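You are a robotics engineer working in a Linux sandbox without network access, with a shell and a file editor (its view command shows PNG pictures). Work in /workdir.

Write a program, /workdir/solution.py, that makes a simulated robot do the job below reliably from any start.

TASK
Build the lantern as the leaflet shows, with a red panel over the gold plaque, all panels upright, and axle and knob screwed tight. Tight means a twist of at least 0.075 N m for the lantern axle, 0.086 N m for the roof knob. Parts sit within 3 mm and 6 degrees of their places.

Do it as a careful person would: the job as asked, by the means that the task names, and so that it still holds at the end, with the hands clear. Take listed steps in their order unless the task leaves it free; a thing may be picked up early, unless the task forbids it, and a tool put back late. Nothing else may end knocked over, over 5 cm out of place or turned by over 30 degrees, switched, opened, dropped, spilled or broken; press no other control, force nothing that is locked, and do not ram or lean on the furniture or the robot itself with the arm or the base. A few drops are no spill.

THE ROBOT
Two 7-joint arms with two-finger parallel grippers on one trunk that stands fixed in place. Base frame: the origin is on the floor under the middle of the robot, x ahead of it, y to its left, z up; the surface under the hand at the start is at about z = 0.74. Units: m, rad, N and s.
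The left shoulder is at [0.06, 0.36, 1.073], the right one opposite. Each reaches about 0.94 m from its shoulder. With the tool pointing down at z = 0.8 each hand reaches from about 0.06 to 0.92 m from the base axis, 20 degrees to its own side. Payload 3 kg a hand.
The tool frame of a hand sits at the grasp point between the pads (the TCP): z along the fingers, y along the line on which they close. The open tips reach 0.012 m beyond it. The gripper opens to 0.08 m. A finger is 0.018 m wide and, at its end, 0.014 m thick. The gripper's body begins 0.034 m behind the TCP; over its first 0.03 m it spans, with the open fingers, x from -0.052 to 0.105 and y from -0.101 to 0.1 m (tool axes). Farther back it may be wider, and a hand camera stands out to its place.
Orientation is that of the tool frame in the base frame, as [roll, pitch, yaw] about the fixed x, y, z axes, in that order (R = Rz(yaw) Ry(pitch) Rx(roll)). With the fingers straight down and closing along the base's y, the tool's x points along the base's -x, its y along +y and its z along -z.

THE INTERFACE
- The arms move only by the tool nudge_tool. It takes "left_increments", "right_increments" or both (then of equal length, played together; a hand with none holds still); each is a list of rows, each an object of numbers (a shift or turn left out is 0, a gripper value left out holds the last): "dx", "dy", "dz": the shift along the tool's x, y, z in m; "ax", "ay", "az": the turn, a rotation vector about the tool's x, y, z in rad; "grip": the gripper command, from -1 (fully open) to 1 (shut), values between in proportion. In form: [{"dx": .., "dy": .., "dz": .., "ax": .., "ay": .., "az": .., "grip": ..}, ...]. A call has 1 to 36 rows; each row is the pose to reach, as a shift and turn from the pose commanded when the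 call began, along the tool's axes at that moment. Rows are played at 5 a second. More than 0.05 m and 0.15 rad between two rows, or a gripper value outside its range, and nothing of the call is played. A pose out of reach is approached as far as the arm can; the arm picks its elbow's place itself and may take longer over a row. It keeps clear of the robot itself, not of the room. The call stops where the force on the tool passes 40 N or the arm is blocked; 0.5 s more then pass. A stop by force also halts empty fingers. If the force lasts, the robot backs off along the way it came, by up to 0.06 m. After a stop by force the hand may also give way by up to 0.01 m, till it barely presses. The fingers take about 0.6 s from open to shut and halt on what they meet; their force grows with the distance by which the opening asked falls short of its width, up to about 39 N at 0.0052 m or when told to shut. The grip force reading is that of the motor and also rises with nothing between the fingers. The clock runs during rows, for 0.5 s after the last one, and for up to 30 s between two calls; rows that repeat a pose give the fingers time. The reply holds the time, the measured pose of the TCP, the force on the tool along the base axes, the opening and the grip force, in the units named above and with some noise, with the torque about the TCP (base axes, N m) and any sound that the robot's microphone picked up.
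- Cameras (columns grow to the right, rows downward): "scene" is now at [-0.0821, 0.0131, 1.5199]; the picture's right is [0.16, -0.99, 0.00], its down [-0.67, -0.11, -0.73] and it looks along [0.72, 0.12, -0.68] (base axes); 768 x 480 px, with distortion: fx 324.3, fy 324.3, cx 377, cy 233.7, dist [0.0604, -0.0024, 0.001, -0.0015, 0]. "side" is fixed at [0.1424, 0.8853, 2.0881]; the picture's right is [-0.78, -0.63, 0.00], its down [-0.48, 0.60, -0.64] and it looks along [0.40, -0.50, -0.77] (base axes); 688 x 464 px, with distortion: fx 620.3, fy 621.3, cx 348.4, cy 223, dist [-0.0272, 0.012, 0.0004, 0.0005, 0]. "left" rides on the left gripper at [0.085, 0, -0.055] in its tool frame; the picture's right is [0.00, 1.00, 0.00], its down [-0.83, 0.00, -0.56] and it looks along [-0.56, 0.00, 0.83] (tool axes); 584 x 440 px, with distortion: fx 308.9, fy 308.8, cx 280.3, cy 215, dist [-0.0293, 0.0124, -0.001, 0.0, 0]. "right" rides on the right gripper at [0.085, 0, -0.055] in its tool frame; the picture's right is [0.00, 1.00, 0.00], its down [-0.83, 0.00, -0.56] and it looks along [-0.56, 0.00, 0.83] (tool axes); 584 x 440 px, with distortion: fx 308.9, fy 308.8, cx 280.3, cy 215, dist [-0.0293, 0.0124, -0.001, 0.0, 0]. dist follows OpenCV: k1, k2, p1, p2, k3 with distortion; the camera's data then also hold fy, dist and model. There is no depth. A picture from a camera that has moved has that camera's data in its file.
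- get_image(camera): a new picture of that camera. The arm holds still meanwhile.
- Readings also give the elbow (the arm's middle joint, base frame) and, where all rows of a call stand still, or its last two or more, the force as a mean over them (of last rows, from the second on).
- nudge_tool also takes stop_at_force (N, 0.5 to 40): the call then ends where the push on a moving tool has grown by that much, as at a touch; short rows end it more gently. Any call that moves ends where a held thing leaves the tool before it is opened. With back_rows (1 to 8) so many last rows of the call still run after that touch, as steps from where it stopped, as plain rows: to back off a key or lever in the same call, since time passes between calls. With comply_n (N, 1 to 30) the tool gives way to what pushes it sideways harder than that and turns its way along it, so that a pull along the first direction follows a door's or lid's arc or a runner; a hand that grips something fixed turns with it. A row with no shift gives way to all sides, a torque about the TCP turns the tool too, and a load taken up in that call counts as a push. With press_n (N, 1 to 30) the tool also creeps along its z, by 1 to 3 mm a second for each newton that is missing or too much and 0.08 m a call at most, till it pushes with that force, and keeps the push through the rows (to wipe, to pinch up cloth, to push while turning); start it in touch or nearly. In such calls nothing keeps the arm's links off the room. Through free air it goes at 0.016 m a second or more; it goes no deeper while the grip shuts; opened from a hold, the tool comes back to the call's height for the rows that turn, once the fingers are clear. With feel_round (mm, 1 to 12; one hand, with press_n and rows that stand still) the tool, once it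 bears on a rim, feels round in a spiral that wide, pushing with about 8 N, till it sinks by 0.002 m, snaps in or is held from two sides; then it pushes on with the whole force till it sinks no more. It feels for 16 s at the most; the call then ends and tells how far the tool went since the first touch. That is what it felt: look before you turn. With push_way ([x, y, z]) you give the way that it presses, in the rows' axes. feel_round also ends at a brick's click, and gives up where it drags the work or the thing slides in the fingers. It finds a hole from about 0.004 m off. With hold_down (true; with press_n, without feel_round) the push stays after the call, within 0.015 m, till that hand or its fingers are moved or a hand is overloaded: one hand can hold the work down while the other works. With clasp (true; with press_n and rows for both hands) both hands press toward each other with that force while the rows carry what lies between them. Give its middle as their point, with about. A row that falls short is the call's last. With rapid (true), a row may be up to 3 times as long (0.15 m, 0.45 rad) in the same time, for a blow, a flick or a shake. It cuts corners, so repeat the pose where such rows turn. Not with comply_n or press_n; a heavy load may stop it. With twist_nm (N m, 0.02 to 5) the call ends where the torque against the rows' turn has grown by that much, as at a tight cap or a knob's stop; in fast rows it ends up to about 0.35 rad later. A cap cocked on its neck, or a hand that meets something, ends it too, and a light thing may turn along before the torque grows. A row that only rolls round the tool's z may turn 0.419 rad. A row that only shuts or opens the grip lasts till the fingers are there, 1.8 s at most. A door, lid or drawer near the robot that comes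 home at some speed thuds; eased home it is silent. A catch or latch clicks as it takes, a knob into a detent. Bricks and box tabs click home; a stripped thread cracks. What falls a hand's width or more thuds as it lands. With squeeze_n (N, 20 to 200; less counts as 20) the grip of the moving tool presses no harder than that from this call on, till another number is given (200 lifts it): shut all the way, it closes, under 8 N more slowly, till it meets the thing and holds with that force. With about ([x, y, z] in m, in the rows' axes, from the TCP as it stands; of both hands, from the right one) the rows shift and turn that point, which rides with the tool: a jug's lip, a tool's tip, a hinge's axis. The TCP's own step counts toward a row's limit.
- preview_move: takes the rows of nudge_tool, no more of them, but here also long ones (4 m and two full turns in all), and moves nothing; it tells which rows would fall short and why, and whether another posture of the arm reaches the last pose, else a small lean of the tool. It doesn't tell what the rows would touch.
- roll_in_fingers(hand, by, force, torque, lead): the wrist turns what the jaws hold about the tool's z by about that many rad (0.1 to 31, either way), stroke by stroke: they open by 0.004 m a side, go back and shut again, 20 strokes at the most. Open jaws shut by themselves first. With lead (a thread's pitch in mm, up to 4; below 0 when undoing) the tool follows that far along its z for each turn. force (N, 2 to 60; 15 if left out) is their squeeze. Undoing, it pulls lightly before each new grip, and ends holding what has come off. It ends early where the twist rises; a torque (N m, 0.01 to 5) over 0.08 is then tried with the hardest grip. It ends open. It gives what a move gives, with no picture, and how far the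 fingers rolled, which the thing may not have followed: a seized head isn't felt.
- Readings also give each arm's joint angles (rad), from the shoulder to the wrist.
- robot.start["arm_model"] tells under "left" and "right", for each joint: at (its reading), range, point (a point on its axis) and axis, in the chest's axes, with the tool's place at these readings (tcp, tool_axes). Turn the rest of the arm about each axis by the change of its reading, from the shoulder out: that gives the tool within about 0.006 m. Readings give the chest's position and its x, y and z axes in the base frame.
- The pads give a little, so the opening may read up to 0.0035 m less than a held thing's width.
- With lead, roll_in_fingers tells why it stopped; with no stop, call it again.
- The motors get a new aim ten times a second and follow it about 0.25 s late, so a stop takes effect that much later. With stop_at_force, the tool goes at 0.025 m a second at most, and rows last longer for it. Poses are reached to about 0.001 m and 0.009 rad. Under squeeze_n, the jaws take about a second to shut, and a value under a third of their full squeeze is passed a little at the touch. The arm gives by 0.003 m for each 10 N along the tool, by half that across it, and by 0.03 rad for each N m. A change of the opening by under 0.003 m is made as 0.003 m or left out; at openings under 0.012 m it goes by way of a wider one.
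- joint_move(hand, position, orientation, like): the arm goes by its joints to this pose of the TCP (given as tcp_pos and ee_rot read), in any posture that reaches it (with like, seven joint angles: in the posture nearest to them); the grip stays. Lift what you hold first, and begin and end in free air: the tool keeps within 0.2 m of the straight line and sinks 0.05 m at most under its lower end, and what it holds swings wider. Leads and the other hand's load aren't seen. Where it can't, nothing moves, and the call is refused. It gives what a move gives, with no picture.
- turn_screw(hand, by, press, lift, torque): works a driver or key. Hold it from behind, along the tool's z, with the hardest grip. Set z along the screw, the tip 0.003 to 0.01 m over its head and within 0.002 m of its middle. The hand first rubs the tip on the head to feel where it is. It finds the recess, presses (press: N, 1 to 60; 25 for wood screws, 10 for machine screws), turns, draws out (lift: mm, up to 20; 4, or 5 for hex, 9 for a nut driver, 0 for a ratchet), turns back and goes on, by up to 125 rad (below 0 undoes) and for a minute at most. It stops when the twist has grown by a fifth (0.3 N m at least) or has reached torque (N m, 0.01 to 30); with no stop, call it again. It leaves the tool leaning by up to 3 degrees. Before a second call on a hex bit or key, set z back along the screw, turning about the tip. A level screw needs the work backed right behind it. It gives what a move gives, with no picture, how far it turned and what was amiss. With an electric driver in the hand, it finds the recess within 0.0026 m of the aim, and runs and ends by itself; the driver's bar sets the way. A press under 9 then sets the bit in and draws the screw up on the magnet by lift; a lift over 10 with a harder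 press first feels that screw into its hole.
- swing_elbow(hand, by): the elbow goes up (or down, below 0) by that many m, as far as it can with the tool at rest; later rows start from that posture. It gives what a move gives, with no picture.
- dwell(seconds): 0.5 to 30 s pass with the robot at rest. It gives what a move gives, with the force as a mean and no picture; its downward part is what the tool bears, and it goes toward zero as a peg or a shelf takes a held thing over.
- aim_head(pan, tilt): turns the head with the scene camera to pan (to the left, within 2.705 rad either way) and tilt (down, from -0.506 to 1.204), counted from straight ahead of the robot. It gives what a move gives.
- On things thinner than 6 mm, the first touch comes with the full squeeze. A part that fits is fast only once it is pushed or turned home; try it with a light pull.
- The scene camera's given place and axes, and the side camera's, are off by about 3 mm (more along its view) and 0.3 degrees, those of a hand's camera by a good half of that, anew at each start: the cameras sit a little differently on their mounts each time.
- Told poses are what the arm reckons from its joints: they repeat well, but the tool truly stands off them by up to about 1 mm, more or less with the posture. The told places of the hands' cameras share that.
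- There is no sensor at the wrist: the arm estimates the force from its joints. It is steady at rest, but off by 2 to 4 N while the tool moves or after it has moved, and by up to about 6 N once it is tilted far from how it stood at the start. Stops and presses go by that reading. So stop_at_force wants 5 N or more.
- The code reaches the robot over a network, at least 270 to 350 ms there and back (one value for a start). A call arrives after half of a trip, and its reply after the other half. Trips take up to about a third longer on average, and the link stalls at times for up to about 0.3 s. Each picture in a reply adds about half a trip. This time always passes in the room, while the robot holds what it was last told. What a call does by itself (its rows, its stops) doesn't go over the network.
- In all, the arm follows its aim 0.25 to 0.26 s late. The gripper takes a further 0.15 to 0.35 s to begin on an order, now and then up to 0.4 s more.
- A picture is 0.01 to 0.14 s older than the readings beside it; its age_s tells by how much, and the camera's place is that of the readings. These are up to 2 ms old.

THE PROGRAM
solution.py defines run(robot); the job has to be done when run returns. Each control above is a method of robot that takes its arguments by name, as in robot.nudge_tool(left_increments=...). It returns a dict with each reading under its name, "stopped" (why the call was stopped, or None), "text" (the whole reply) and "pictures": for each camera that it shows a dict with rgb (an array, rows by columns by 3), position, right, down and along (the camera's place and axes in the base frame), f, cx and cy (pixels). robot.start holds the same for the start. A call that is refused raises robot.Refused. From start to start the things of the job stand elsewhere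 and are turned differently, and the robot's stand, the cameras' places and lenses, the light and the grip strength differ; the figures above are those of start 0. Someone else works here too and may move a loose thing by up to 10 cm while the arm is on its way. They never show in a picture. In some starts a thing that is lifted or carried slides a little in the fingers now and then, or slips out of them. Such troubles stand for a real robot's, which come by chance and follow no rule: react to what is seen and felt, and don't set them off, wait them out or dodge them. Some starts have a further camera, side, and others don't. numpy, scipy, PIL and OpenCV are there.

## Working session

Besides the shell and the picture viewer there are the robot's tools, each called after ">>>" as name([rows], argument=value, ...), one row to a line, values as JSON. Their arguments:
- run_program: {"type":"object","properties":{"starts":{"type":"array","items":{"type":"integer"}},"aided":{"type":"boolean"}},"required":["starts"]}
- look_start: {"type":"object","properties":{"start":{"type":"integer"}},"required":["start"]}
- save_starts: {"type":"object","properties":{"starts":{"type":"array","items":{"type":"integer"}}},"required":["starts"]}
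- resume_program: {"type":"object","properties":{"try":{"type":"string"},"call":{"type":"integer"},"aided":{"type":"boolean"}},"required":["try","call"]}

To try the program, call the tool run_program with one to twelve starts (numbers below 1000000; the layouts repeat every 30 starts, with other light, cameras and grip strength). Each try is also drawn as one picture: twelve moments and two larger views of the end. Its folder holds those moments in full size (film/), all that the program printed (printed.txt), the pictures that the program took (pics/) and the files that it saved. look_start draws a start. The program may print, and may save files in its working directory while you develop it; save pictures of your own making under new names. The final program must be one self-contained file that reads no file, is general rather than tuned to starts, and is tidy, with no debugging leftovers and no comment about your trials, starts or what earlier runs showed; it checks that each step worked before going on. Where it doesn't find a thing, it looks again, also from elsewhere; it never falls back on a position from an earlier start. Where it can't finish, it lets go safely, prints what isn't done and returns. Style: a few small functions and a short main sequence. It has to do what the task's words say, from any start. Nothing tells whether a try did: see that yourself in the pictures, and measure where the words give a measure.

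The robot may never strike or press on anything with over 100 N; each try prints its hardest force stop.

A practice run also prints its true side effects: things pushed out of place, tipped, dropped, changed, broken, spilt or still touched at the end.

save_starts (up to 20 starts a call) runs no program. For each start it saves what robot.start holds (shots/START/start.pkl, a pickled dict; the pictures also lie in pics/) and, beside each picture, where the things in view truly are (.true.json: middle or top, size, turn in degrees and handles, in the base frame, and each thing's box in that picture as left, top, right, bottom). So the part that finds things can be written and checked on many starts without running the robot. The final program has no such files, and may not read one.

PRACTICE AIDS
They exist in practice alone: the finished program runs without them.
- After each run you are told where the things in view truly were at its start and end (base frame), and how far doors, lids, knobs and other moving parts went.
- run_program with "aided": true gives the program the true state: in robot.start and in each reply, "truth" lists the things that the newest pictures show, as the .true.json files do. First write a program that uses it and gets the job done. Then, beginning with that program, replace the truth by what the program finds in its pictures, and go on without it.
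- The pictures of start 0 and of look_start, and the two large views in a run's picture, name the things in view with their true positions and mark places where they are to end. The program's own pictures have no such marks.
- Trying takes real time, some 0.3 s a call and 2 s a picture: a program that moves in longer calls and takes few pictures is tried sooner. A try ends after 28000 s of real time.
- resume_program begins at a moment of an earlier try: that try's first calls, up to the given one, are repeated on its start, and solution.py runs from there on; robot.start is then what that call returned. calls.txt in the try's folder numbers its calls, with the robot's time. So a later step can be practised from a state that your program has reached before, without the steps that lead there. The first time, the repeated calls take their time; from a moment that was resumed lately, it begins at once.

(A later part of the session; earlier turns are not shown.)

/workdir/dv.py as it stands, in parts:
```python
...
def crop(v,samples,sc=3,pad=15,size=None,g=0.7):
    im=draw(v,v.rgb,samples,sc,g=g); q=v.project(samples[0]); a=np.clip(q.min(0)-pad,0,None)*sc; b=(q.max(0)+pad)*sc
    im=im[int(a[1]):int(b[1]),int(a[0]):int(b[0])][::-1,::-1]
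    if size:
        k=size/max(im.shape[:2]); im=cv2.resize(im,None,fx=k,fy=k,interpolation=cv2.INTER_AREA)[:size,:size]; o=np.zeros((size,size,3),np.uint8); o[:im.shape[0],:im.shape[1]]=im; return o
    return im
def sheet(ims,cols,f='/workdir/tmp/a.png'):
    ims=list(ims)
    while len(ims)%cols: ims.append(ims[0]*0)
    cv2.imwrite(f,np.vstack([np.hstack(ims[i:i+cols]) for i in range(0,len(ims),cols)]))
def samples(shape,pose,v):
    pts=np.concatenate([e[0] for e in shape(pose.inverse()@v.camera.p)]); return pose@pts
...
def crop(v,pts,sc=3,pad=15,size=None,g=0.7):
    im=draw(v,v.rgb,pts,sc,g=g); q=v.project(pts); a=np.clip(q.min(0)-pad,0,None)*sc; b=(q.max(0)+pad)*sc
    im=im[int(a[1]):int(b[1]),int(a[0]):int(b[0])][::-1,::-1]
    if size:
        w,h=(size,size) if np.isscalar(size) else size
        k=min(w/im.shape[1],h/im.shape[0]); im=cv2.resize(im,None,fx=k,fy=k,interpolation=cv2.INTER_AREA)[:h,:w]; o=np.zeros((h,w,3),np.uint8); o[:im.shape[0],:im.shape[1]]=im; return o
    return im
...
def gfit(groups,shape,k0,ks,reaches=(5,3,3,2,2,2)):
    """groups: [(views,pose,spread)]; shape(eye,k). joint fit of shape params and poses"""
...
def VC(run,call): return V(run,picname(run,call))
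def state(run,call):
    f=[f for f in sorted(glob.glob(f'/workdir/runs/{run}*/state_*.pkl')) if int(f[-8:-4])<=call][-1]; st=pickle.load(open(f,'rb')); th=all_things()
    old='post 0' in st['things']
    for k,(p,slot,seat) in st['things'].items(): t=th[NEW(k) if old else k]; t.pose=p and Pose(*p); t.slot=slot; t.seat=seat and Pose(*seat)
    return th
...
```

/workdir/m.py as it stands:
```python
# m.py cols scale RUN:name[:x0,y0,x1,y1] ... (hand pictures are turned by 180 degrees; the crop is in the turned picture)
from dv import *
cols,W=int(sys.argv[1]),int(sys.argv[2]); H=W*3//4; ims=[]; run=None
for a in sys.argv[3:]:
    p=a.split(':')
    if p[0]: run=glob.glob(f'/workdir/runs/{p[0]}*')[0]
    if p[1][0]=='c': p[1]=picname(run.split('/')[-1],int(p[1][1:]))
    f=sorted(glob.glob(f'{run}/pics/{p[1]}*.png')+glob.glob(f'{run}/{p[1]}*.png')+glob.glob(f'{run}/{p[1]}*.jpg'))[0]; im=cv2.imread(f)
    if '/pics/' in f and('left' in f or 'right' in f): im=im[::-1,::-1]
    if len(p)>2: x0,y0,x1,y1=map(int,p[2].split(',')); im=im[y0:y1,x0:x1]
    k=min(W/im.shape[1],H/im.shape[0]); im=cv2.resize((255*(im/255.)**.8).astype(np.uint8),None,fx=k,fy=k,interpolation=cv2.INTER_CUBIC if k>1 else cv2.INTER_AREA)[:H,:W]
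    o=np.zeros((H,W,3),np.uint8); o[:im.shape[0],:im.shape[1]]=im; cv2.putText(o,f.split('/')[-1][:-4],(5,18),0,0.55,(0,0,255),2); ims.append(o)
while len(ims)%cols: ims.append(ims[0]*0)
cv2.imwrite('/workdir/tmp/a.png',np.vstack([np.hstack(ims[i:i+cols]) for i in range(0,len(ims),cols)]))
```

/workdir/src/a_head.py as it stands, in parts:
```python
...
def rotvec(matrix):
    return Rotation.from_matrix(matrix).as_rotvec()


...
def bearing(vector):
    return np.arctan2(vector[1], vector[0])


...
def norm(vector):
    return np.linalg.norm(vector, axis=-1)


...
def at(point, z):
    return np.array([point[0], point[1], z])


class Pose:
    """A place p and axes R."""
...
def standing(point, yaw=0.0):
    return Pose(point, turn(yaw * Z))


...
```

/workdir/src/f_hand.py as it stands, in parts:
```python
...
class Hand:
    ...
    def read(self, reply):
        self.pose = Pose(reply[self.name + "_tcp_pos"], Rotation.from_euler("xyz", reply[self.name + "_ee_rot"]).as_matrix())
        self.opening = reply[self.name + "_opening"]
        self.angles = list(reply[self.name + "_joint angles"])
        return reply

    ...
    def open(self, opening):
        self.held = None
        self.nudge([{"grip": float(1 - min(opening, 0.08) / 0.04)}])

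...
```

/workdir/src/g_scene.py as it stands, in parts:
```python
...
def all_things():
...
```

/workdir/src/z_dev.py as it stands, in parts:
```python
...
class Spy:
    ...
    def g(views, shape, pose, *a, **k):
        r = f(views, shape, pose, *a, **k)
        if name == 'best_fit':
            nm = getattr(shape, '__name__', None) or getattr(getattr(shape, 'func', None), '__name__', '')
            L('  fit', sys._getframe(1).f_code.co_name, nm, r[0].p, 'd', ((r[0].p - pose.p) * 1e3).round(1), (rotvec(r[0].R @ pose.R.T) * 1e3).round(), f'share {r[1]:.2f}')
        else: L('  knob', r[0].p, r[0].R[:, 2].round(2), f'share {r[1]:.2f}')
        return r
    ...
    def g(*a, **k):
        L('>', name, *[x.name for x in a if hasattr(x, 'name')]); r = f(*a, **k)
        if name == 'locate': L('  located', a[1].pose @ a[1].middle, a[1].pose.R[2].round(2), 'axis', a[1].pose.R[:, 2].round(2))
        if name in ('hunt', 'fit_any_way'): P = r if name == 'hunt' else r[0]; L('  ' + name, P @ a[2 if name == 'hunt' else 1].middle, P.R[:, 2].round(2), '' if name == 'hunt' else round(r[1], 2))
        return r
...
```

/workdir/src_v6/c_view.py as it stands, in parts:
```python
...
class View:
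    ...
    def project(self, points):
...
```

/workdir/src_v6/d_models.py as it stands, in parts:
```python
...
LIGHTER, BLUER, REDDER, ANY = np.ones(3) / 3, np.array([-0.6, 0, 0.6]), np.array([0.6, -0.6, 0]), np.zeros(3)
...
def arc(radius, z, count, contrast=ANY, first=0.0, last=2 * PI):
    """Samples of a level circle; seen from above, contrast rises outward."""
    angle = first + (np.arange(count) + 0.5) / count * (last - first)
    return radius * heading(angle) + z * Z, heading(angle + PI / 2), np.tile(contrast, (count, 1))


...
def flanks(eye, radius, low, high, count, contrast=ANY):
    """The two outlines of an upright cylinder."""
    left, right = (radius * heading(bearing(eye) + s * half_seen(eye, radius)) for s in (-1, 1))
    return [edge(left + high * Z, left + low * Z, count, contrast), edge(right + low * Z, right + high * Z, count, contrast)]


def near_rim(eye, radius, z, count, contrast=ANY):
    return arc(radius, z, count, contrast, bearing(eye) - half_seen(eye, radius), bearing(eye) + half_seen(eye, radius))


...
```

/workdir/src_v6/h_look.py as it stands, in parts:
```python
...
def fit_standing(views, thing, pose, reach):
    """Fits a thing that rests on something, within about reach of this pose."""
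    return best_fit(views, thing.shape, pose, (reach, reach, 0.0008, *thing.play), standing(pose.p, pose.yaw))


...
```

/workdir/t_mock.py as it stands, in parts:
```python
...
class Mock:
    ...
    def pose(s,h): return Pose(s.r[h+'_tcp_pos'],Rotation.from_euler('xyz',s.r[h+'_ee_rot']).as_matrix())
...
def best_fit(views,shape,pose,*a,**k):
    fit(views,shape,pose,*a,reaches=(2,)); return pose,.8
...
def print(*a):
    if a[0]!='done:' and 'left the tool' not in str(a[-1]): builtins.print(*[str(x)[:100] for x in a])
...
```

```bash
cd /workdir && ./l 028_start102 0 206 'plan|knob|PRINT|> |sf|heard' | cut -c1-200 | grep -v -e hunt -e fit_any -e lay_down
```

```text
[5 4s] search [knob] [.788 -.458 .74] yaw .00 score .81
[5 4s] knob [.789 -.4576 .74] [0 0 1] share .43
[5 4s] PRINT done: finding the parts
[5 4s] plan drum right [0 0 .06] .055 twists .12 .05 stretch .519 .403 cost .0 .0 lean .00 [.492 -.138 .74] .1s
[5 4s] > take drum right
[18 35s] knob [.789 -.4576 .74] [0 0 1] share .00
[18 35s] PRINT trouble: the knob isnt seen where it was
[18 35s] > recover
[24 48s] > survey
[37 68s] > locate knob
[47 118s] knob [.5286 -.0293 .7522] [.97 .25 0] share .71
[47 118s] > stand_up knob
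[47 118s] plan knob right [-.004 0 .013] .025 twists -.36 .02 stretch .681 .360 cost 1.3 .8 lean .84 [.552 -.37 .7425] .1s
[47 118s] > take knob right
[49 122s] fit st knob [.5283 -.0286 .7523] d [-.3 .7 .1] [0 0 -4] share .73
[51 126s] fit st knob [.5289 -.0283 .7525] d [.6 .2 .3] [0 0 -14] share .50
[54 136s] fit see_held knob [.5539 -.3699 .764] d [0 0 1.4] [0 -2 -1] share .38
[54 136s] fit see_held knob [.5539 -.3699 .764] d [0 0 1.4] [0 -1 0] share .38
[59 144s] knob [.556 -.3693 .74] [0 0 1] share .00
[59 144s] PRINT trouble: the knob isnt seen where it was
[59 144s] > recover
[65 155s] > survey
[78 175s] > locate knob
[88 225s] knob [.4601 -.4091 .7522] [.91 .42 0] share .73
[88 225s] > stand_up knob
[88 225s] plan knob right [-.004 0 .013] .025 twists .54 .33 stretch .344 .477 cost .1 .1 lean .00 [.552 -.582 .7522] .0s
[88 225s] > take knob right
[90 229s] fit st knob [.4604 -.4086 .7522] d [.3 .5 0] [0 0 -7] share .58
[92 232s] fit st knob [.4609 -.4089 .7519] d [.5 -.3 -.3] [-1 2 16] share .57
[95 240s] fit see_held knob [.5526 -.5814 .7719] d [.1 0 .1] [0 0 -1] share .48
[95 240s] fit see_held knob [.5545 -.5816 .771] d [1.9 -.3 -.8] [0 1 1] share .65
[100 248s] knob [.549 -.5817 .7522] [1 -.07 0] share .73
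[100 248s] > stand_up knob
[100 248s] plan knob right [-.004 0 .013] .025 twists .35 .06 stretch .646 .364 cost 1.2 .8 lean .84 [.556 -.39 .7425] .0s
[100 248s] > take knob right
[102 252s] fit st knob [.5494 -.5815 .7521] d [.4 .2 -.1] [0 0 -14] share .70
[104 255s] fit st knob [.5499 -.5812 .7522] d [.5 .3 0] [0 0 -17] share .51
[108 264s] fit see_held knob [.556 -.3899 .7651] d [-.9 .2 2.9] [-1 -2 1] share .43
[108 264s] fit see_held knob [.5559 -.3899 .7651] d [-1 .2 2.9] [0 -1 1] share .44
[113 273s] knob [.5582 -.3902 .74] [0 0 1] share .00
[113 273s] PRINT trouble: the knob isnt seen where it was
[113 273s] > recover
[119 284s] > survey
[132 304s] > locate knob
[142 351s] knob [.5179 -.3342 .7522] [-.73 -.68 0] share .65
[142 351s] > stand_up knob
[142 351s] plan knob right [-.004 0 .013] .025 twists .72 -.10 stretch .334 .649 cost 1.0 1.1 lean .54 [.556 -.582 .7425] .0s
[142 351s] > take knob right
[144 356s] fit st knob [.5182 -.3344 .7521] d [.3 -.1 -.1] [0 0 3] share .37
[146 359s] fit st knob [.5182 -.334 .7526] d [0 .3 .5] [-1 1 -3] share .59
[149 368s] fit see_held knob [.556 -.5808 .7631] d [0 -.1 .1] [1 -1 1] share .71
[149 368s] fit see_held knob [.556 -.5808 .7632] d [0 -.1 .2] [1 -1 1] share .71
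[154 376s] knob [.5554 -.5818 .74] [0 0 1] share .53
[154 376s] > drag base
[157 388s] > survey
[162 394s] search [knob] [.556 -.57 .74] yaw .00 score .90
[162 394s] knob [.5514 -.5969 .7522] [.27 .96 0] share .72
[162 394s] PRINT done: bringing the base within reach
[162 394s] plan axle left [0 0 .168] .0075 twists -.05 .04 stretch .460 .591 cost .1 .0 lean .00 [.6289 -.0034 .764] .0s
[162 394s] > take axle left
[178 462s] > screw axle
[183 472s] PRINT trouble: the left hand stopped in row 8 (left hand): the force on the tool passed its limit at 44 N (the readings are from after the stop); the commanded pose is now the measured one
[183 472s] > recover
[189 483s] > survey
[202 504s] search [knob] [.556 -.582 .74] yaw .00 score .86
[202 504s] knob [.5338 -.5829 .7522] [1 -.04 0] share .33
[202 504s] > locate axle
[205 525s] PRINT trouble: no hand gets at the axle
[205 525s] > recover
```

```bash
cd /workdir && W=250 ./l 028_start102 162 184 | cut -c1-250; ./l 028_start102 100 113 | grep nudge | cut -c1-150; python m.py 4 320 028_start102:c108 :c113 :c104 :c149 :c164 :c166 :c169 :c171 :c180 :c182
```

```text
[162 394s] search [base] [.628 -.002 .74] yaw -.53 score .97
[162 394s] fit st base [.629 -.0034 .7395] d [1 -1.4 -.5] [0 0 1] share .81
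[162 394s] fit st base [.6289 -.0034 .7395] d [.9 -1.4 -.5] [0 0 1] share .81
[162 394s] search [roof] [.888 .298 .74] yaw .55 score .89
[162 394s] fit st roof [.8937 .3003 .74] d [5.7 2.3 0] [-1 0 262] share .78
[162 394s] fit st roof [.8938 .3003 .7398] d [-.5 .2 -.2] [0 0 1] share .78
[162 394s] search [] [.612 .31 .74] yaw -.08 score .73
[162 394s] fit st block [.6123 .3095 .7397] d [.3 -.5 -.3] [0 0 -2] share .62
[162 394s] fit st block [.6123 .3095 .7399] d [-.1 .3 -.1] [0 0 -2] share .62
[162 394s] search [] [.732 -.338 .74] yaw -1.31 score .69
[162 394s] fit st comb [.7301 -.3417 .74] d [-1.9 -3.7 0] [0 0 -1] share .61
[162 394s] fit st comb [.7301 -.3418 .7399] d [-.3 .1 -.1] [0 0 -1] share .61
[162 394s] search [drum] [.492 -.138 .74] yaw .00 score .52
[162 394s] fit st drum [.4914 -.141 .74] d [-.6 -3 0] [0 0 0] share .36
[162 394s] fit st drum [.4914 -.141 .74] d [.1 -.1 0] [0 0 0] share .37
[162 394s] search [leaflet] [.984 .026 .74] yaw -.35 score .80
[162 394s] search [lamp] [.504 .25 .74] yaw .00 score .88
[162 394s] fit st lamp [.4994 .2448 .7401] d [-4.6 -5.2 .1] [0 0 0] share .84
[162 394s] fit st lamp [.4993 .2447 .74] d [0 .3 0] [0 0 0] share .84
[162 394s] search [knob] [.556 -.57 .74] yaw .00 score .90
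[162 394s] knob [.5514 -.5969 .7522] [.27 .96 0] share .72
[162 394s] PRINT done: bringing the base within reach
[162 394s] plan axle left [0 0 .168] .0075 twists -.05 .04 stretch .460 .591 cost .1 .0 lean .00 [.6289 -.0034 .764] .0s
[162 394s] > take axle left
[163 402s] nudge r 11 [.4205 -.5004 1.1214] F [.5 .5 .4] o .0799 .1 q [-.9 -.6 .5 2.5 .3 1.2 -.6]
[164 405s] nudge l 8 [.5807 .2044 .9924] F [-.3 -1.2 1.7] o .0255 .0 q [.3 .1 0 2.2 0 .9 -.1]
[165 405s] fit st axle [.5887 .2016 .7602] d [7.3 -2.5 .2] [0 1 0] share .77
[166 409s] nudge l 3 {sf: 10} [.5891 .2017 .928] F [.3 -2.0 1.5] o .0255 .0 q [.3 .2 0 2.2 0 .7 0]
[167 409s] fit st axle [.5891 .2013 .7601] d [.5 -.4 -.1] [-3 1 1] share .60
[168 411s] nudge l 1 {squeeze_n: 200} [.589 .2017 .928] F [.7 -1.3 1.4] o .0074 32.2 q [.3 .2 0 2.2 0 .7 0]
[169 417s] nudge l 23 [.6281 -.0025 .9589] F [.4 -1.4 .5] o .0074 31.7 q [.5 .5 .1 1.7 -.1 1 .1]
[170 417s] fit see_held axle [.6295 -.0035 .788] d [.4 .3 -2.5] [0 -4 0] share .56
[170 417s] fit see_held axle [.6255 -.0014 .7907] d [-3.5 2.4 .2] [6 10 0] share .59
[170 417s] fit see_lantern base [.6294 -.0012 .7404] d [.5 2.2 .4] [0 0 -1] share .93
[171 418s] nudge l 1 [.6294 -.0014 .9529] F [-.2 -.9 .1] o .0074 32.0 q [.5 .5 .1 1.7 -.1 1 .1]
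[172 420s] nudge l 1 {sf: 8} [.6295 -.0012 .9439] F [-.2 -.7 1.6] o .0074 32.3 q [.5 .5 .1 1.7 -.1 1 .1] TOUCH1
[173 422s] nudge l 1 {sf: 8} [.6298 -.001 .9438] F [-1.6 -1.7 .6] o .0074 32.2 q [.5 .5 .1 1.7 -.1 1 .1] TOUCH1
[174 439s] nudge l 1 {press_n: 10 feel_round: 4} [.6299 -.002 .9428] F [1.1 -1.0 7.3] o .0074 32.6 q [.5 .5 .1 1.7 -.1 1 .1] the left tool went since the first touch: [-.0004 -.0008 -.001]
[175 440s] nudge l 1 {sf: 8} [.6294 -.0026 .9418] F [-.8 -1.2 .9] o .0074 31.9 q [.5 .5 .1 1.7 -.1 1 .1] TOUCH1
[176 458s] nudge l 1 {press_n: 10 feel_round: 4} [.6306 -.002 .9277] F [-.3 -1.3 8.0] o .0074 31.9 q [.5 .5 .1 1.7 -.1 .9 .1] the left tool went since the first touch: [.001 .0002 -.001]
[177 460s] nudge l 1 [.6307 -.0022 .9276] F [-.3 -1.6 1.1] o .0233 .1 q [.5 .5 .1 1.7 -.1 .9 .1]
[178 462s] nudge l 2 [.6294 -.002 .9922] F [-1.4 -2.2 .8] o .0233 .0 q [.5 .5 .1 1.6 -.1 1.1 .1]
[178 462s] > screw axle
[179 464s] nudge l 5 [.6301 -.0011 .9753] F [.6 .5 1.5] o .0503 .0 q [.5 .5 .1 1.7 -.1 1 0]
[181 468s] nudge l 14 [.6296 -.0012 .9743] F [1.0 -1.2 2.5] o .0503 .0 q [.3 .5 .4 1.7 -.2 1 -1.4]
[182 468s] fit height_over_seat axle [.6251 -.0014 .7646] d [-4.3 -.2 2.6] [0 -2 0] share .51
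[182 468s] fit height_over_seat axle [.625 -.0013 .7697] d [-4.3 -.1 -.3] [0 -2 0] share .49
[182 468s] fit height_over_seat axle [.6251 -.0014 .7787] d [-4.3 -.2 .7] [0 -2 0] share .47
[182 468s] fit height_over_seat axle [.625 -.0013 .7845] d [-4.4 -.2 -2.5] [1 -2 0] share .44
[182 468s] fit height_over_seat axle [.625 -.0014 .7963] d [-4.4 -.2 .3] [0 -1 0] share .42
[183 472s] nudge l 8 [.6301 -.0063 .9617] F [-1.2 -1.9 4.1] o .0233 .1 q [.4 .5 .3 1.7 -.1 1 -.8] stopped in row 8 (left hand): the force on the tool passed its limit at 44 N (the readings are from after the stop); the
[183 472s] PRINT trouble: the left hand stopped in row 8 (left hand): the force on the tool passed its limit at 44 N (the readings are from after the stop); the commanded pose is now the measured one
[183 472s] > recover
[184 473s] nudge l 1 [.6301 -.0056 .9617] F [-1.3 -1.0 4.2] o .0385 .0 q [.4 .5 .3 1.7 -.1 1 -.8]
[101 252s] nudge r 10 [.5626 -.5832 .8095] F [.3 .4 -.9] o .0429 .0 q [-.3 .9 0 1.4 -.2 1.7 -.2]
[103 255s] nudge r 2 {sf: 10} [.5623 -.5833 .7557] F [.1 .5 1.2] o .0429 .1 q [-.3 1 0 1.4 -.2 1.6 -.2]
[105 257s] nudge r 1 [.5633 -.582 .756] F [-1.0 .0 -1.1] o .0429 .0 q [-.3 1 0 1.4 -.2 1.6 -.2]
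[106 259s] nudge r 1 {squeeze_n: 200} [.5633 -.5821 .756] F [-1.1 .4 -1.1] o .0244 31.9 q [-.3 1 0 1.4 -.2 1.6 -.2]
[107 264s] nudge r 22 [.5549 -.39 .7761] F [-.2 -1.3 2.2] o .0244 32.7 q [-.2 .6 .1 2.6 0 -.6 -.1]
[109 266s] nudge r 2 {sf: 6} [.5553 -.3904 .766] F [.7 -1.1 .8] o .0244 31.7 q [-.1 .6 .1 2.6 0 -.6 -.1] right hand out of reach approached as far as 
[110 268s] nudge r 1 [.5555 -.3902 .7659] F [1.3 -.5 1.2] o .0407 .0 q [-.1 .6 .1 2.6 0 -.6 -.1]
[111 269s] nudge r 2 [.5555 -.3909 .836] F [-.9 -1.2 .8] o .0407 .1 q [-.2 .4 .1 2.7 -.1 -.4 0]
[112 273s] nudge r 14 [.584 -.389 .8432] F [-.1 .5 .2] o .0795 .2 q [-.7 .6 .7 2 -.4 1.1 .2]Traceback (most recent call last):
  File "/workdir/m.py", line 7, in <module>
    if p[1][0]=='c': p[1]=picname(run.split('/')[-1],int(p[1][1:]))
                          ~~~~~~~^^^^^^^^^^^^^^^^^^^^^^^^^^^^^^^^^^
  File "/workdir/dv.py", line 81, in picname
    return fs[len(fs)-len(calls)+calls.index(call)]
                                 ~~~~~~~~~~~^^^^^^
ValueError: 164 is not in list
```

View /workdir/tmp/a.png

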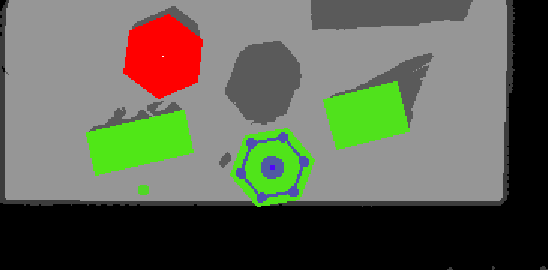

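```bash
cd /workdir && python m.py 3 480 028_start102:c165 :c167 :c170 :c180 :c182 :c108
```

```text
(no output)
```

View /workdir/tmp/a.png

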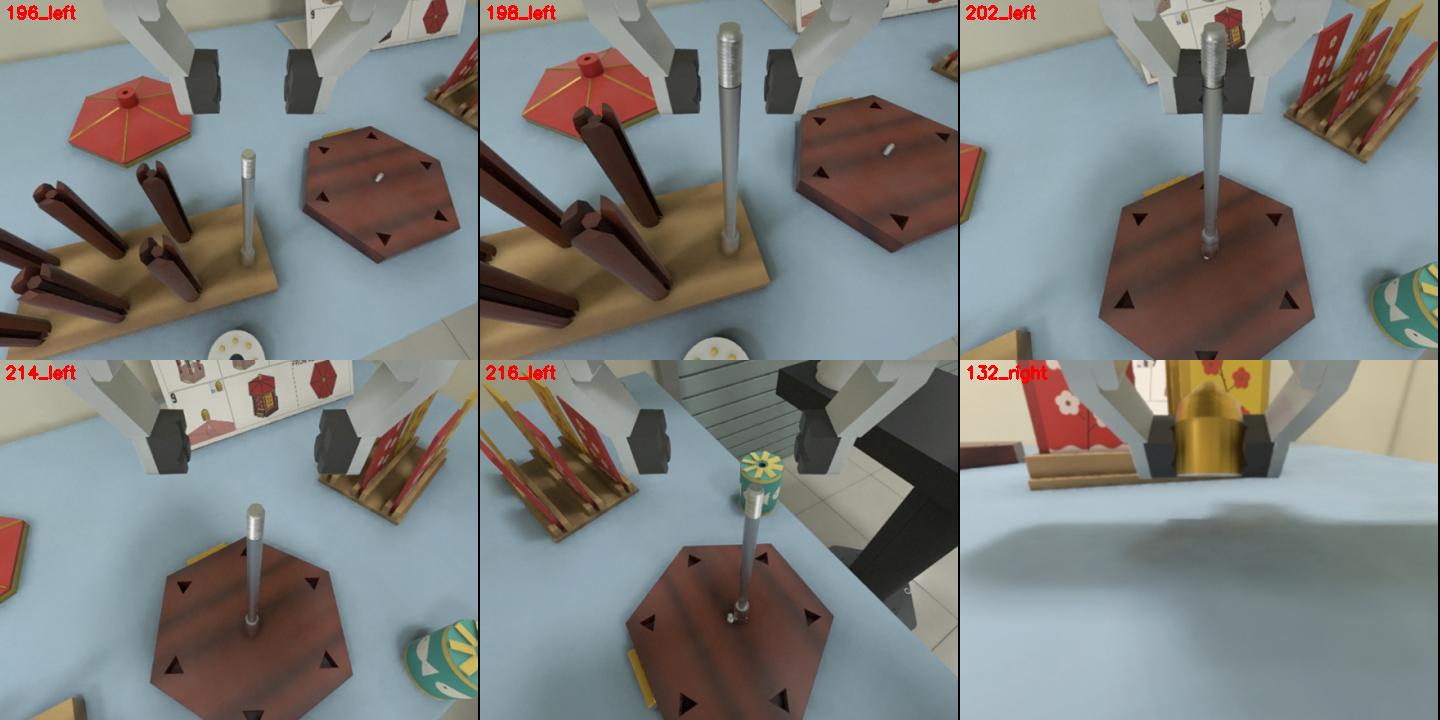

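```bash
cd /workdir && cat dv.py | cut -c1-220; for r in 028_start79 028_start90 028_start76 028_start102 024_start37 024_start43 024_start51 024_start55; do echo $r; ./l $r 0 400 'fit (st|see_held) axle|height_over_seat axle' | awk 'NR<=5' | cut -c1-120; done
```

```text
import pickle,glob,json,re,sys,time
for f in sorted(glob.glob('/workdir/src/[a-y]_*.py')): exec(compile(open(f).read(),f,'exec'))
from geo import load
np.set_printoptions(precision=4,suppress=True,linewidth=160)
def truth(s):
    seen={}
    for f in sorted(glob.glob(f'/workdir/shots/{s%30}/pics/*.true.json')):
        for t in json.load(open(f))['things']: seen[(t['name'],tuple(t['centre']))]=t
    return lambda n:[t for t in seen.values() if n in t['name']]
def draw(v,rgb,samples,sc=2,col=(0,255,0),im=None,g=0.7):
    if im is None: im=cv2.resize((255*(rgb[:,:,::-1]/255.)**g).astype(np.uint8),None,fx=sc,fy=sc,interpolation=cv2.INTER_CUBIC)
    for q,s in zip(v.project(samples[0]),samples[3]):
        if s: cv2.circle(im,(int((q[0]+.5)*sc*16-8),int((q[1]+.5)*sc*16-8)),16,col,-1,cv2.LINE_AA,4)
    return im
import functools
@functools.cache
def cal(run,hand): return camera_error(load(run,'000_'+hand)) if hand in('left','right') else np.zeros(3)
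def V(run,name):
    p=load(run,name); v=View(p,cal(run,name.split('_')[1])); v.rgb=p['rgb']; return v
def crop(v,samples,sc=3,pad=15,size=None,g=0.7):
    im=draw(v,v.rgb,samples,sc,g=g); q=v.project(samples[0]); a=np.clip(q.min(0)-pad,0,None)*sc; b=(q.max(0)+pad)*sc
    im=im[int(a[1]):int(b[1]),int(a[0]):int(b[0])][::-1,::-1]
    if size:
        k=size/max(im.shape[:2]); im=cv2.resize(im,None,fx=k,fy=k,interpolation=cv2.INTER_AREA)[:size,:size]; o=np.zeros((size,size,3),np.uint8); o[:im.shape[0],:im.shape[1]]=im; return o
    return im
def sheet(ims,cols,f='/workdir/tmp/a.png'):
    ims=list(ims)
    while len(ims)%cols: ims.append(ims[0]*0)
    cv2.imwrite(f,np.vstack([np.hstack(ims[i:i+cols]) for i in range(0,len(ims),cols)]))
def samples(shape,pose,v):
    pts=np.concatenate([e[0] for e in shape(pose.inverse()@v.camera.p)]); return pose@pts
def draw(v,rgb,pts,sc=2,col=(0,255,0),im=None,g=0.7):
    if im is None: im=cv2.resize((255*(rgb[:,:,::-1]/255.)**g).astype(np.uint8),None,fx=sc,fy=sc,interpolation=cv2.INTER_CUBIC)
    for q in v.project(pts): cv2.circle(im,(int((q[0]+.5)*sc*16-8),int((q[1]+.5)*sc*16-8)),18,col,-1,cv2.LINE_AA,4)
    return im
def crop(v,pts,sc=3,pad=15,size=None,g=0.7):
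    im=draw(v,v.rgb,pts,sc,g=g); q=v.project(pts); a=np.clip(q.min(0)-pad,0,None)*sc; b=(q.max(0)+pad)*sc
    im=im[int(a[1]):int(b[1]),int(a[0]):int(b[0])][::-1,::-1]
    if size:
        w,h=(size,size) if np.isscalar(size) else size
        k=min(w/im.shape[1],h/im.shape[0]); im=cv2.resize(im,None,fx=k,fy=k,interpolation=cv2.INTER_AREA)[:h,:w]; o=np.zeros((h,w,3),np.uint8); o[:im.shape[0],:im.shape[1]]=im; return o
    return im
def V(run,name):
    p=load(run,name); h=name.split('_')[1]
    has=glob.glob(f'/workdir/runs/{run}*/pics/000_left.png')
    v=View(p,cal(run if has else '010',h)); v.rgb=p['rgb']; v.tool=View(p).camera@MOUNT.inverse(); return v
def tilt_of(P): return rotvec(P.R)
def gfit(groups,shape,k0,ks,reaches=(5,3,3,2,2,2)):
    """groups: [(views,pose,spread)]; shape(eye,k). joint fit of shape params and poses"""
    k0=np.array(k0,float); ks=np.array(ks,float); n=len(k0); N=n+6*len(groups); x=np.zeros(N)
    def P(i,x):
        _,pose,sp=groups[i]; y=x[n+6*i:n+6*i+6]*np.array(sp); return Pose(pose.p+y[:3],turn(y[3:])@pose.R)
    for reach in reaches:
        J=[];G=[];W=[]
        for i,(views,_,_) in enumerate(groups):
            now=P(i,x)
            for v in views:
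                eye=now.inverse()@v.camera.p
                def S(x): return list(map(np.concatenate,zip(*shape(eye,k0+x[:n]*ks))))
                pts,tg,c=S(x); nr,gap,w,seen=find_edges(v,now@pts,tg@now.R.T,c,reach); q=v.project(now@pts)
                j=np.zeros((len(pts),N))
                for a in list(range(n))+list(range(n+6*i,n+6*i+6)):
                    y=x.copy(); y[a]+=1e-3; p2=S(y)[0] if a<n else pts
                    if p2.shape==pts.shape: j[:,a]=((v.project(P(i,y)@p2)-q)*nr).sum(1)*1e3
                J.append(j);G.append(gap);W.append(w)
        J=np.vstack(J);G=np.concatenate(G);W=np.concatenate(W); st=np.zeros(N)
        for sc in (.6,.4,.25,.2):
            t=W/(1+((G-J@st)/(sc*reach))**2)**2/2; H=(J.T*t)@J+np.eye(N); st=np.linalg.solve(H,(J.T*t)@G-x)
        x=x+st
    print('k',k0+x[:n]*ks,'sd mm',np.sqrt(np.diag(np.linalg.inv(H)))[:n]*ks*1e3,'share',round(W[abs(G)<1.2].sum()/len(W),2))
    return k0+x[:n]*ks,[P(i,x) for i in range(len(groups))]
MOUNT = Pose((0.085, 0, -0.0555), turn((-0.4675, -0.4675, 1.5202)))
def camera_error(picture):
    view = View(picture); tool = view.camera @ MOUNT.inverse()
    found, _ = best_fit([view], pads_shape, tool, [0.003] * 3 + [0] * 3, tool)
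    return (tool.p - found.p) @ view.camera.R
def picname(run,call):
    run=glob.glob(f'/workdir/runs/{run}*')[0]
    calls=[int(re.match(r'\[(\d+)',l).group(1)) for l in open(f'{run}/log.txt') if ' pic ' in l]
    fs=sorted((f.split('/')[-1][:-4] for f in glob.glob(f'{run}/pics/*.png') if '/000_' not in f),key=lambda f:int(f.split('_')[0]))
    return fs[len(fs)-len(calls)+calls.index(call)]
def VC(run,call): return V(run,picname(run,call))
def state(run,call):
    f=[f for f in sorted(glob.glob(f'/workdir/runs/{run}*/state_*.pkl')) if int(f[-8:-4])<=call][-1]; st=pickle.load(open(f,'rb')); th=all_things()
    old='post 0' in st['things']
    for k,(p,slot,seat) in st['things'].items(): t=th[NEW(k) if old else k]; t.pose=p and Pose(*p); t.slot=slot; t.seat=seat and Pose(*seat)
    return th
def NEW(k): return k[:-1]+str(int(k[-1])+1) if k[-1].isdigit() else k
028_start79
[228 700s] fit see_held axle [.6581 .0028 .7899] d [-.2 .4 .2] [1 0 0] share .84
[228 700s] fit see_held axle [.658 .0029 .7901] d [-.3 .4 .3] [0 -1 0] share .84
[239 716s] fit height_over_seat axle [.6597 .0021 .7649] d [1.1 -.7 2.9] [0 0 0] share .69
[239 716s] fit height_over_seat axle [.6595 .0018 .7658] d [.9 -1 -4.2] [-1 1 0] share .69
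[239 716s] fit height_over_seat axle [.6596 .0019 .7762] d [1 -.9 -1.8] [-1 1 0] share .66
028_start90
[74 195s] fit see_held axle [.6587 .0401 .7899] d [-.6 -.1 0] [-1 2 0] share .71
[74 195s] fit see_held axle [.6574 .0407 .7903] d [-1.9 .4 .5] [-1 5 0] share .68
[82 208s] fit height_over_seat axle [.6616 .0397 .7649] d [1 -.4 2.9] [0 1 0] share .67
[82 208s] fit height_over_seat axle [.6615 .0397 .7651] d [1 -.3 -4.9] [1 1 0] share .64
[82 208s] fit height_over_seat axle [.6616 .0398 .7748] d [1.1 -.3 -3.2] [1 2 0] share .63
028_start76
[59 148s] fit see_held axle [.6301 -.0032 .7901] d [-.5 -.4 0] [-3 3 0] share .81
[59 148s] fit see_held axle [.6296 -.0028 .7902] d [-1 -.1 .2] [-2 4 0] share .82
[69 162s] fit height_over_seat axle [.6306 -.002 .7643] d [1.2 -1.6 2.3] [1 2 0] share .64
[69 162s] fit height_over_seat axle [.6303 -.0019 .7643] d [.9 -1.5 -5.7] [2 4 0] share .64
[69 162s] fit height_over_seat axle [.6308 -.0021 .7776] d [1.4 -1.7 -.4] [1 1 0] share .57
028_start102
[170 417s] fit see_held axle [.6295 -.0035 .788] d [.4 .3 -2.5] [0 -4 0] share .56
[170 417s] fit see_held axle [.6255 -.0014 .7907] d [-3.5 2.4 .2] [6 10 0] share .59
[182 468s] fit height_over_seat axle [.6251 -.0014 .7646] d [-4.3 -.2 2.6] [0 -2 0] share .51
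[182 468s] fit height_over_seat axle [.625 -.0013 .7697] d [-4.3 -.1 -.3] [0 -2 0] share .49
[182 468s] fit height_over_seat axle [.6251 -.0014 .7787] d [-4.3 -.2 .7] [0 -2 0] share .47
024_start37
[60 134s] fit see_held axle [.6297 .0023 .7902] d [0 -.3 .1] [-1 0 0] share .86
[60 134s] fit see_held axle [.6323 .0012 .7904] d [2.6 -1.4 .2] [-8 -15 -1] share .87
[69 165s] fit height_over_seat axle [.6328 .0035 .7639] d [2.2 -1.7 1.9] [0 2 0] share .79
[69 165s] fit height_over_seat axle [.6328 .0034 .7642] d [2.2 -1.8 -4.8] [-1 2 0] share .80
[69 165s] fit height_over_seat axle [.6328 .0036 .7788] d [2.3 -1.6 2.8] [0 2 0] share .68
024_start43
024_start51
[48 106s] fit see_held axle [.6299 .0033 .7895] d [-.3 .1 .2] [0 1 0] share .78
[48 106s] fit see_held axle [.6322 .0017 .7898] d [2 -1.5 .5] [-10 -14 0] share .81
[56 118s] fit height_over_seat axle [.632 .0009 .764] d [2 -1.2 2] [4 2 0] share .70
[56 118s] fit height_over_seat axle [.632 .0009 .7641] d [2 -1.2 -4.9] [3 2 0] share .69
[56 118s] fit height_over_seat axle [.6322 .0008 .7791] d [2.1 -1.3 3.1] [3 1 0] share .62
024_start55
[77 165s] fit see_held axle [.6303 .0031 .7906] d [-.5 .4 .1] [2 2 0] share .75
[77 165s] fit see_held axle [.626 .0062 .7907] d [-4.9 3.5 .2] [19 27 0] share .74
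[85 177s] fit height_over_seat axle [.6323 .004 .7645] d [1 -1.2 2.5] [1 1 0] share .57
[85 177s] fit height_over_seat axle [.6324 .0041 .7658] d [1.1 -1.1 -3.2] [2 0 0] share .58
[85 177s] fit height_over_seat axle [.6323 .004 .7763] d [1 -1.1 .3] [1 0 0] share .56
```

```bash
cd /workdir && cat > t10.py <<'E'
exec(open('dv.py').read())
r='028_start102'; th=state(r,162); ax=th['axle']; print(ax.pose.p)
ims=[]
for calls in ([160],[161],[165],[167],[160,161,165,167],[3,4]):
    vs=[VC(r,c) for c in calls]
    P,s=best_fit(vs,ax.shape,ax.pose,(.003,.003,.0005,.03,.03,0)); print(calls,P.p,(P@(.1875*Z)),rotvec(P.R),round(s,2))
    if len(calls)==1: ims.append(crop(vs[0],samples(ax.shape,P,vs[0])[::1],sc=4,size=(300,700)))
sheet(ims,4)
E
python t10.py; ./l 028_start102 150 162 nudge | cut -c1-150
```

```text
[0.5814 0.2041 0.76  ]
[160] [0.5833 0.2038 0.76  ] [0.5842 0.205  0.9475] [-0.0067  0.0041 -0.0792] 0.67
[161] [0.5812 0.2039 0.76  ] [0.5811 0.2039 0.9475] [ 0.0002 -0.0003 -0.0792] 0.26
[165] [0.5819 0.2045 0.76  ] [0.5842 0.2051 0.9475] [-0.0035  0.0119 -0.0792] 0.67
[167] [0.5817 0.205  0.7602] [0.583  0.2055 0.9477] [-0.0028  0.0069 -0.0792] 0.79
[160, 161, 165, 167] [0.5838 0.2042 0.7598] [0.584  0.205  0.9473] [-0.0046  0.0008 -0.0792] 0.73
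[3, 4] [0.5832 0.2034 0.76  ] [0.5841 0.2049 0.9475] [-0.008   0.0043 -0.0792] 0.63
[150 370s] nudge r 2 {sf: 6} [.5578 -.5828 .7549] F [-.6 .7 .1] o .0255 32.1 q [-.8 1.1 .5 1.3 -.3 1.7 .3]
[151 372s] nudge r 1 [.558 -.5828 .7543] F [-.4 .4 .3] o .0414 .1 q [-.8 1.1 .5 1.3 -.3 1.7 .3]
[152 373s] nudge r 2 [.5574 -.5828 .8245] F [1.1 -.7 -1.8] o .0414 .1 q [-.9 1 .6 1.4 -.3 1.7 .3]
[153 376s] nudge r 10 [.5765 -.5943 .8297] F [1.3 .2 .1] o .0799 .1 q [-1 .7 .6 1.8 -.4 1.2 .3]
[155 382s] nudge r 21 [.7494 -.0233 .7871] F [.3 -.5 .1] o .0 23.0 q [.1 1.2 .7 1.1 -.8 1.1 .2]
[156 384s] nudge r 1 {sf: 6} [.7496 -.0221 .7759] F [-.3 -.7 .6] o .0 22.2 q [.1 1.3 .7 1 -.8 1.1 .2] TOUCH1
[157 388s] nudge r 17 [.5794 .0057 .806] F [.2 -.4 -.7] o .0 22.1 q [-.1 .9 .8 1.8 -.8 .8 .6]
[158 391s] nudge r 12 [.6588 -.2004 1.121] F [.2 1.0 .0] o .0799 .1 q [-.4 .6 .9 1.3 -.3 1.8 .5]
[159 394s] nudge l 11 [.6595 .2793 1.1207] F [-.1 -2.4 .2] o .0799 .1 q [.2 .4 -.1 1.3 .1 1.7 .1]
```

View /workdir/tmp/a.png

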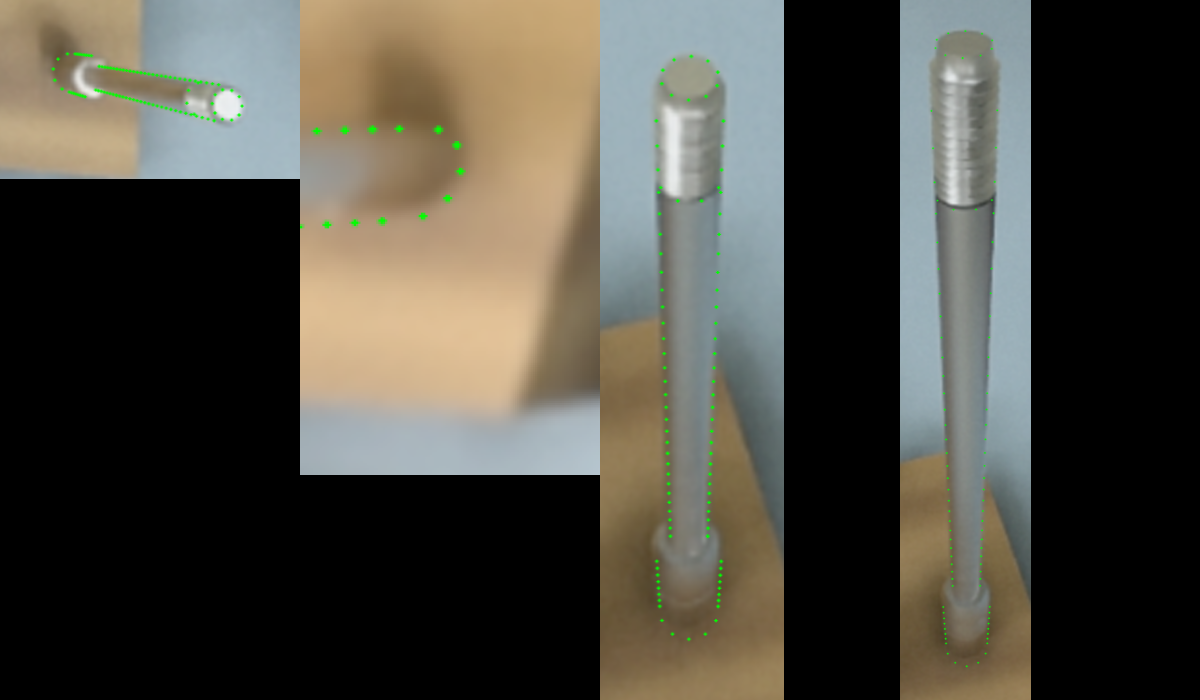

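```bash
cd /workdir && cat > t10.py <<'E'
exec(open('dv.py').read())
DATA=[]
for d in sorted(glob.glob('runs/02[3-8]*')):
    r=d.split('/')[-1]
    try: log=open(d+'/log.txt').read()
    except: continue
    held=re.findall(r'\[(\d+) \d+s\] +fit see_held axle_shape \[(.*?)\]',log)
    seen=re.findall(r'\[(\d+) \d+s\] +fit (?:fit_standing|see) axle_shape \[(.*?)\]',log)
    if len(seen)<2 or not held: continue
    f=lambda s:np.array(s.split(),float)
    DATA.append((r,int(seen[0][0]),int(seen[1][0]),int(held[0][0]),f(seen[1][1]),f(held[0][1])))
if __name__=='__main__':
    ims=[]
    for r,a,b,c,p,q in DATA:
        print(r,a,b,c,p,q)
        for call,P in((a,p),(c,q)):
            v=VC(r,call); pts=samples(axle_shape,Pose(P),v); im=crop(v,pts,sc=3,size=(90,600)); 
            v2=cv2.resize((255*(v.rgb[:,:,::-1]/255.)**.7).astype(np.uint8),None,fx=3,fy=3,interpolation=cv2.INTER_CUBIC); qq=v.project(pts); lo=np.clip(qq.min(0)-10,0,None)*3; hi=(qq.max(0)+10)*3
            im=v2[int(lo[1]):int(hi[1]),int(lo[0]):int(hi[0])][::-1,::-1]; k=min(80/im.shape[1],600/im.shape[0]); im=cv2.resize(im,None,fx=k,fy=k,interpolation=cv2.INTER_AREA)[:600,:80]; o=np.zeros((600,80,3),np.uint8); o[:im.shape[0],:im.shape[1]]=im; ims.append(o)
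    sheet(ims,len(ims))
E
python t10.py
```

```text
023_start36 53 55 61 [0.6321 0.1623 0.7601] [0.6325 0.0002 0.7909]
023_start48 41 43 47 [0.6488 0.2842 0.7598] [0.6277 0.0013 0.7895]
023_start49 45 47 53 [0.7227 0.2474 0.7598] [0.6583 0.0045 0.7893]
024_start37 54 56 60 [0.5695 0.1966 0.7601] [0.6297 0.0023 0.7902]
024_start51 43 45 48 [0.6013 0.1779 0.7603] [0.6299 0.0033 0.7895]
024_start55 71 73 77 [0.6106 0.2532 0.7603] [0.6303 0.0031 0.7906]
028_start102 165 167 170 [0.5891 0.2013 0.7601] [ 0.6295 -0.0035  0.788 ]
028_start76 54 56 59 [0.5633 0.2207 0.76  ] [ 0.6301 -0.0032  0.7901]
028_start79 222 224 228 [0.7224 0.2484 0.7602] [0.6581 0.0028 0.7899]
028_start90 69 71 74 [0.674  0.2898 0.7601] [0.6587 0.0401 0.7899]
```

View /workdir/tmp/a.png

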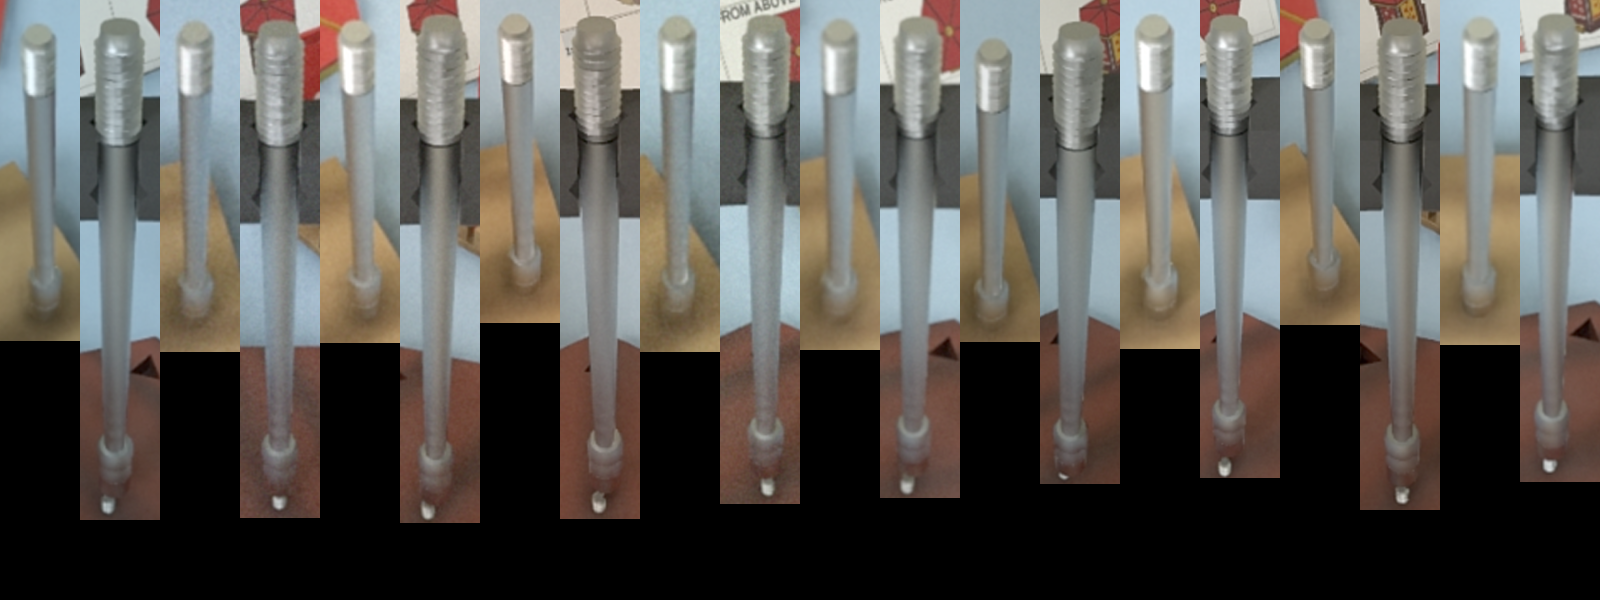

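```bash
cd /workdir && cat > t11.py <<'E'
__name__='x'; exec(open('t10.py').read())
def shoulder(eye,r,z,n=3):
    return [arc(r,z,n,ANY,*sorted(bearing(eye)+s*np.array([1.6,2.35]))) for s in (1,-1)]
def new(eye,k=(0.0062,0.041,0.1698,0.0031,0.1875)):
    return flanks(eye,0.00375,0.045,0.185,16)+flanks(eye,0.0068,0.012,0.04,4)+shoulder(eye,k[0],k[1],4)+[arc(k[3],k[4],12),near_rim(eye,0.00375,k[2],12,-LIGHTER)]
old=axle_shape
DATA=[(r,a,b,c,np.array([.584,.205,.76]) if '102' in r else p,q) for r,a,b,c,p,q in DATA]
groups=[([VC(r,a),VC(r,b)],Pose(p),(.0007,.0007,.0002,.002,.002,0)) for r,a,b,c,p,q in DATA]
k,Ps=gfit(groups,new,(0.0062,0.041,0.1698,0.0031,0.1875),(.001,.003,.001,.0005,.001))
print(np.array([P.p-g[1].p for P,g in zip(Ps,groups)])*1e3)
ax=all_things()['axle']; dice=np.random.default_rng(0)
for name,shape in(('old',old),('new',partial(new,k=k))):
    ax.shape=shape; E=[];S=[]
    for (vs,_,_),P in zip(groups,Ps):
        for _ in range(8):
            P0=standing(at(P.p+dice.normal(0,.003,3),.76))
            P1,s1=fit_standing(vs[:1],ax,P0,.004); P2,s2=fit_standing(vs[1:],ax,P1,.002); E.append((norm((P1.p-P.p)[:2]),norm((P2.p-P.p)[:2]))); S.append((s1,s2))
    E=np.array(E)*1e3; print(name,np.percentile(E,[50,90,100],axis=0).T,np.percentile(S,[0,50],axis=0).T)
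E
python t11.py
```

```text
k [0.0068 0.041  0.1701 0.0031 0.1872] sd mm [0.3499 1.6217 0.1686 0.1016 0.1356] share 0.69
[[-0.6622 -0.1912 -0.0628]
 [-0.1718  0.687  -0.0261]
 [-0.2506 -0.1996 -0.0371]
 [ 0.4242 -0.3352  0.0641]
 [ 0.5345 -0.1621  0.071 ]
 [-0.0232 -0.112  -0.0103]
 [-0.1318 -0.1695  0.015 ]
 [ 0.2522  0.4779  0.0011]
 [-0.0737 -0.2956 -0.0278]
 [ 0.2624 -0.1447  0.0139]]
old [[0.9116 5.7942 8.5975]
 [0.8077 5.9521 8.5621]] [[0.2945 0.7068]
 [0.3322 0.7584]]
new [[0.6478 1.2727 8.2394]
 [0.6677 0.9848 8.6555]] [[0.2314 0.7003]
 [0.2766 0.7929]]
```

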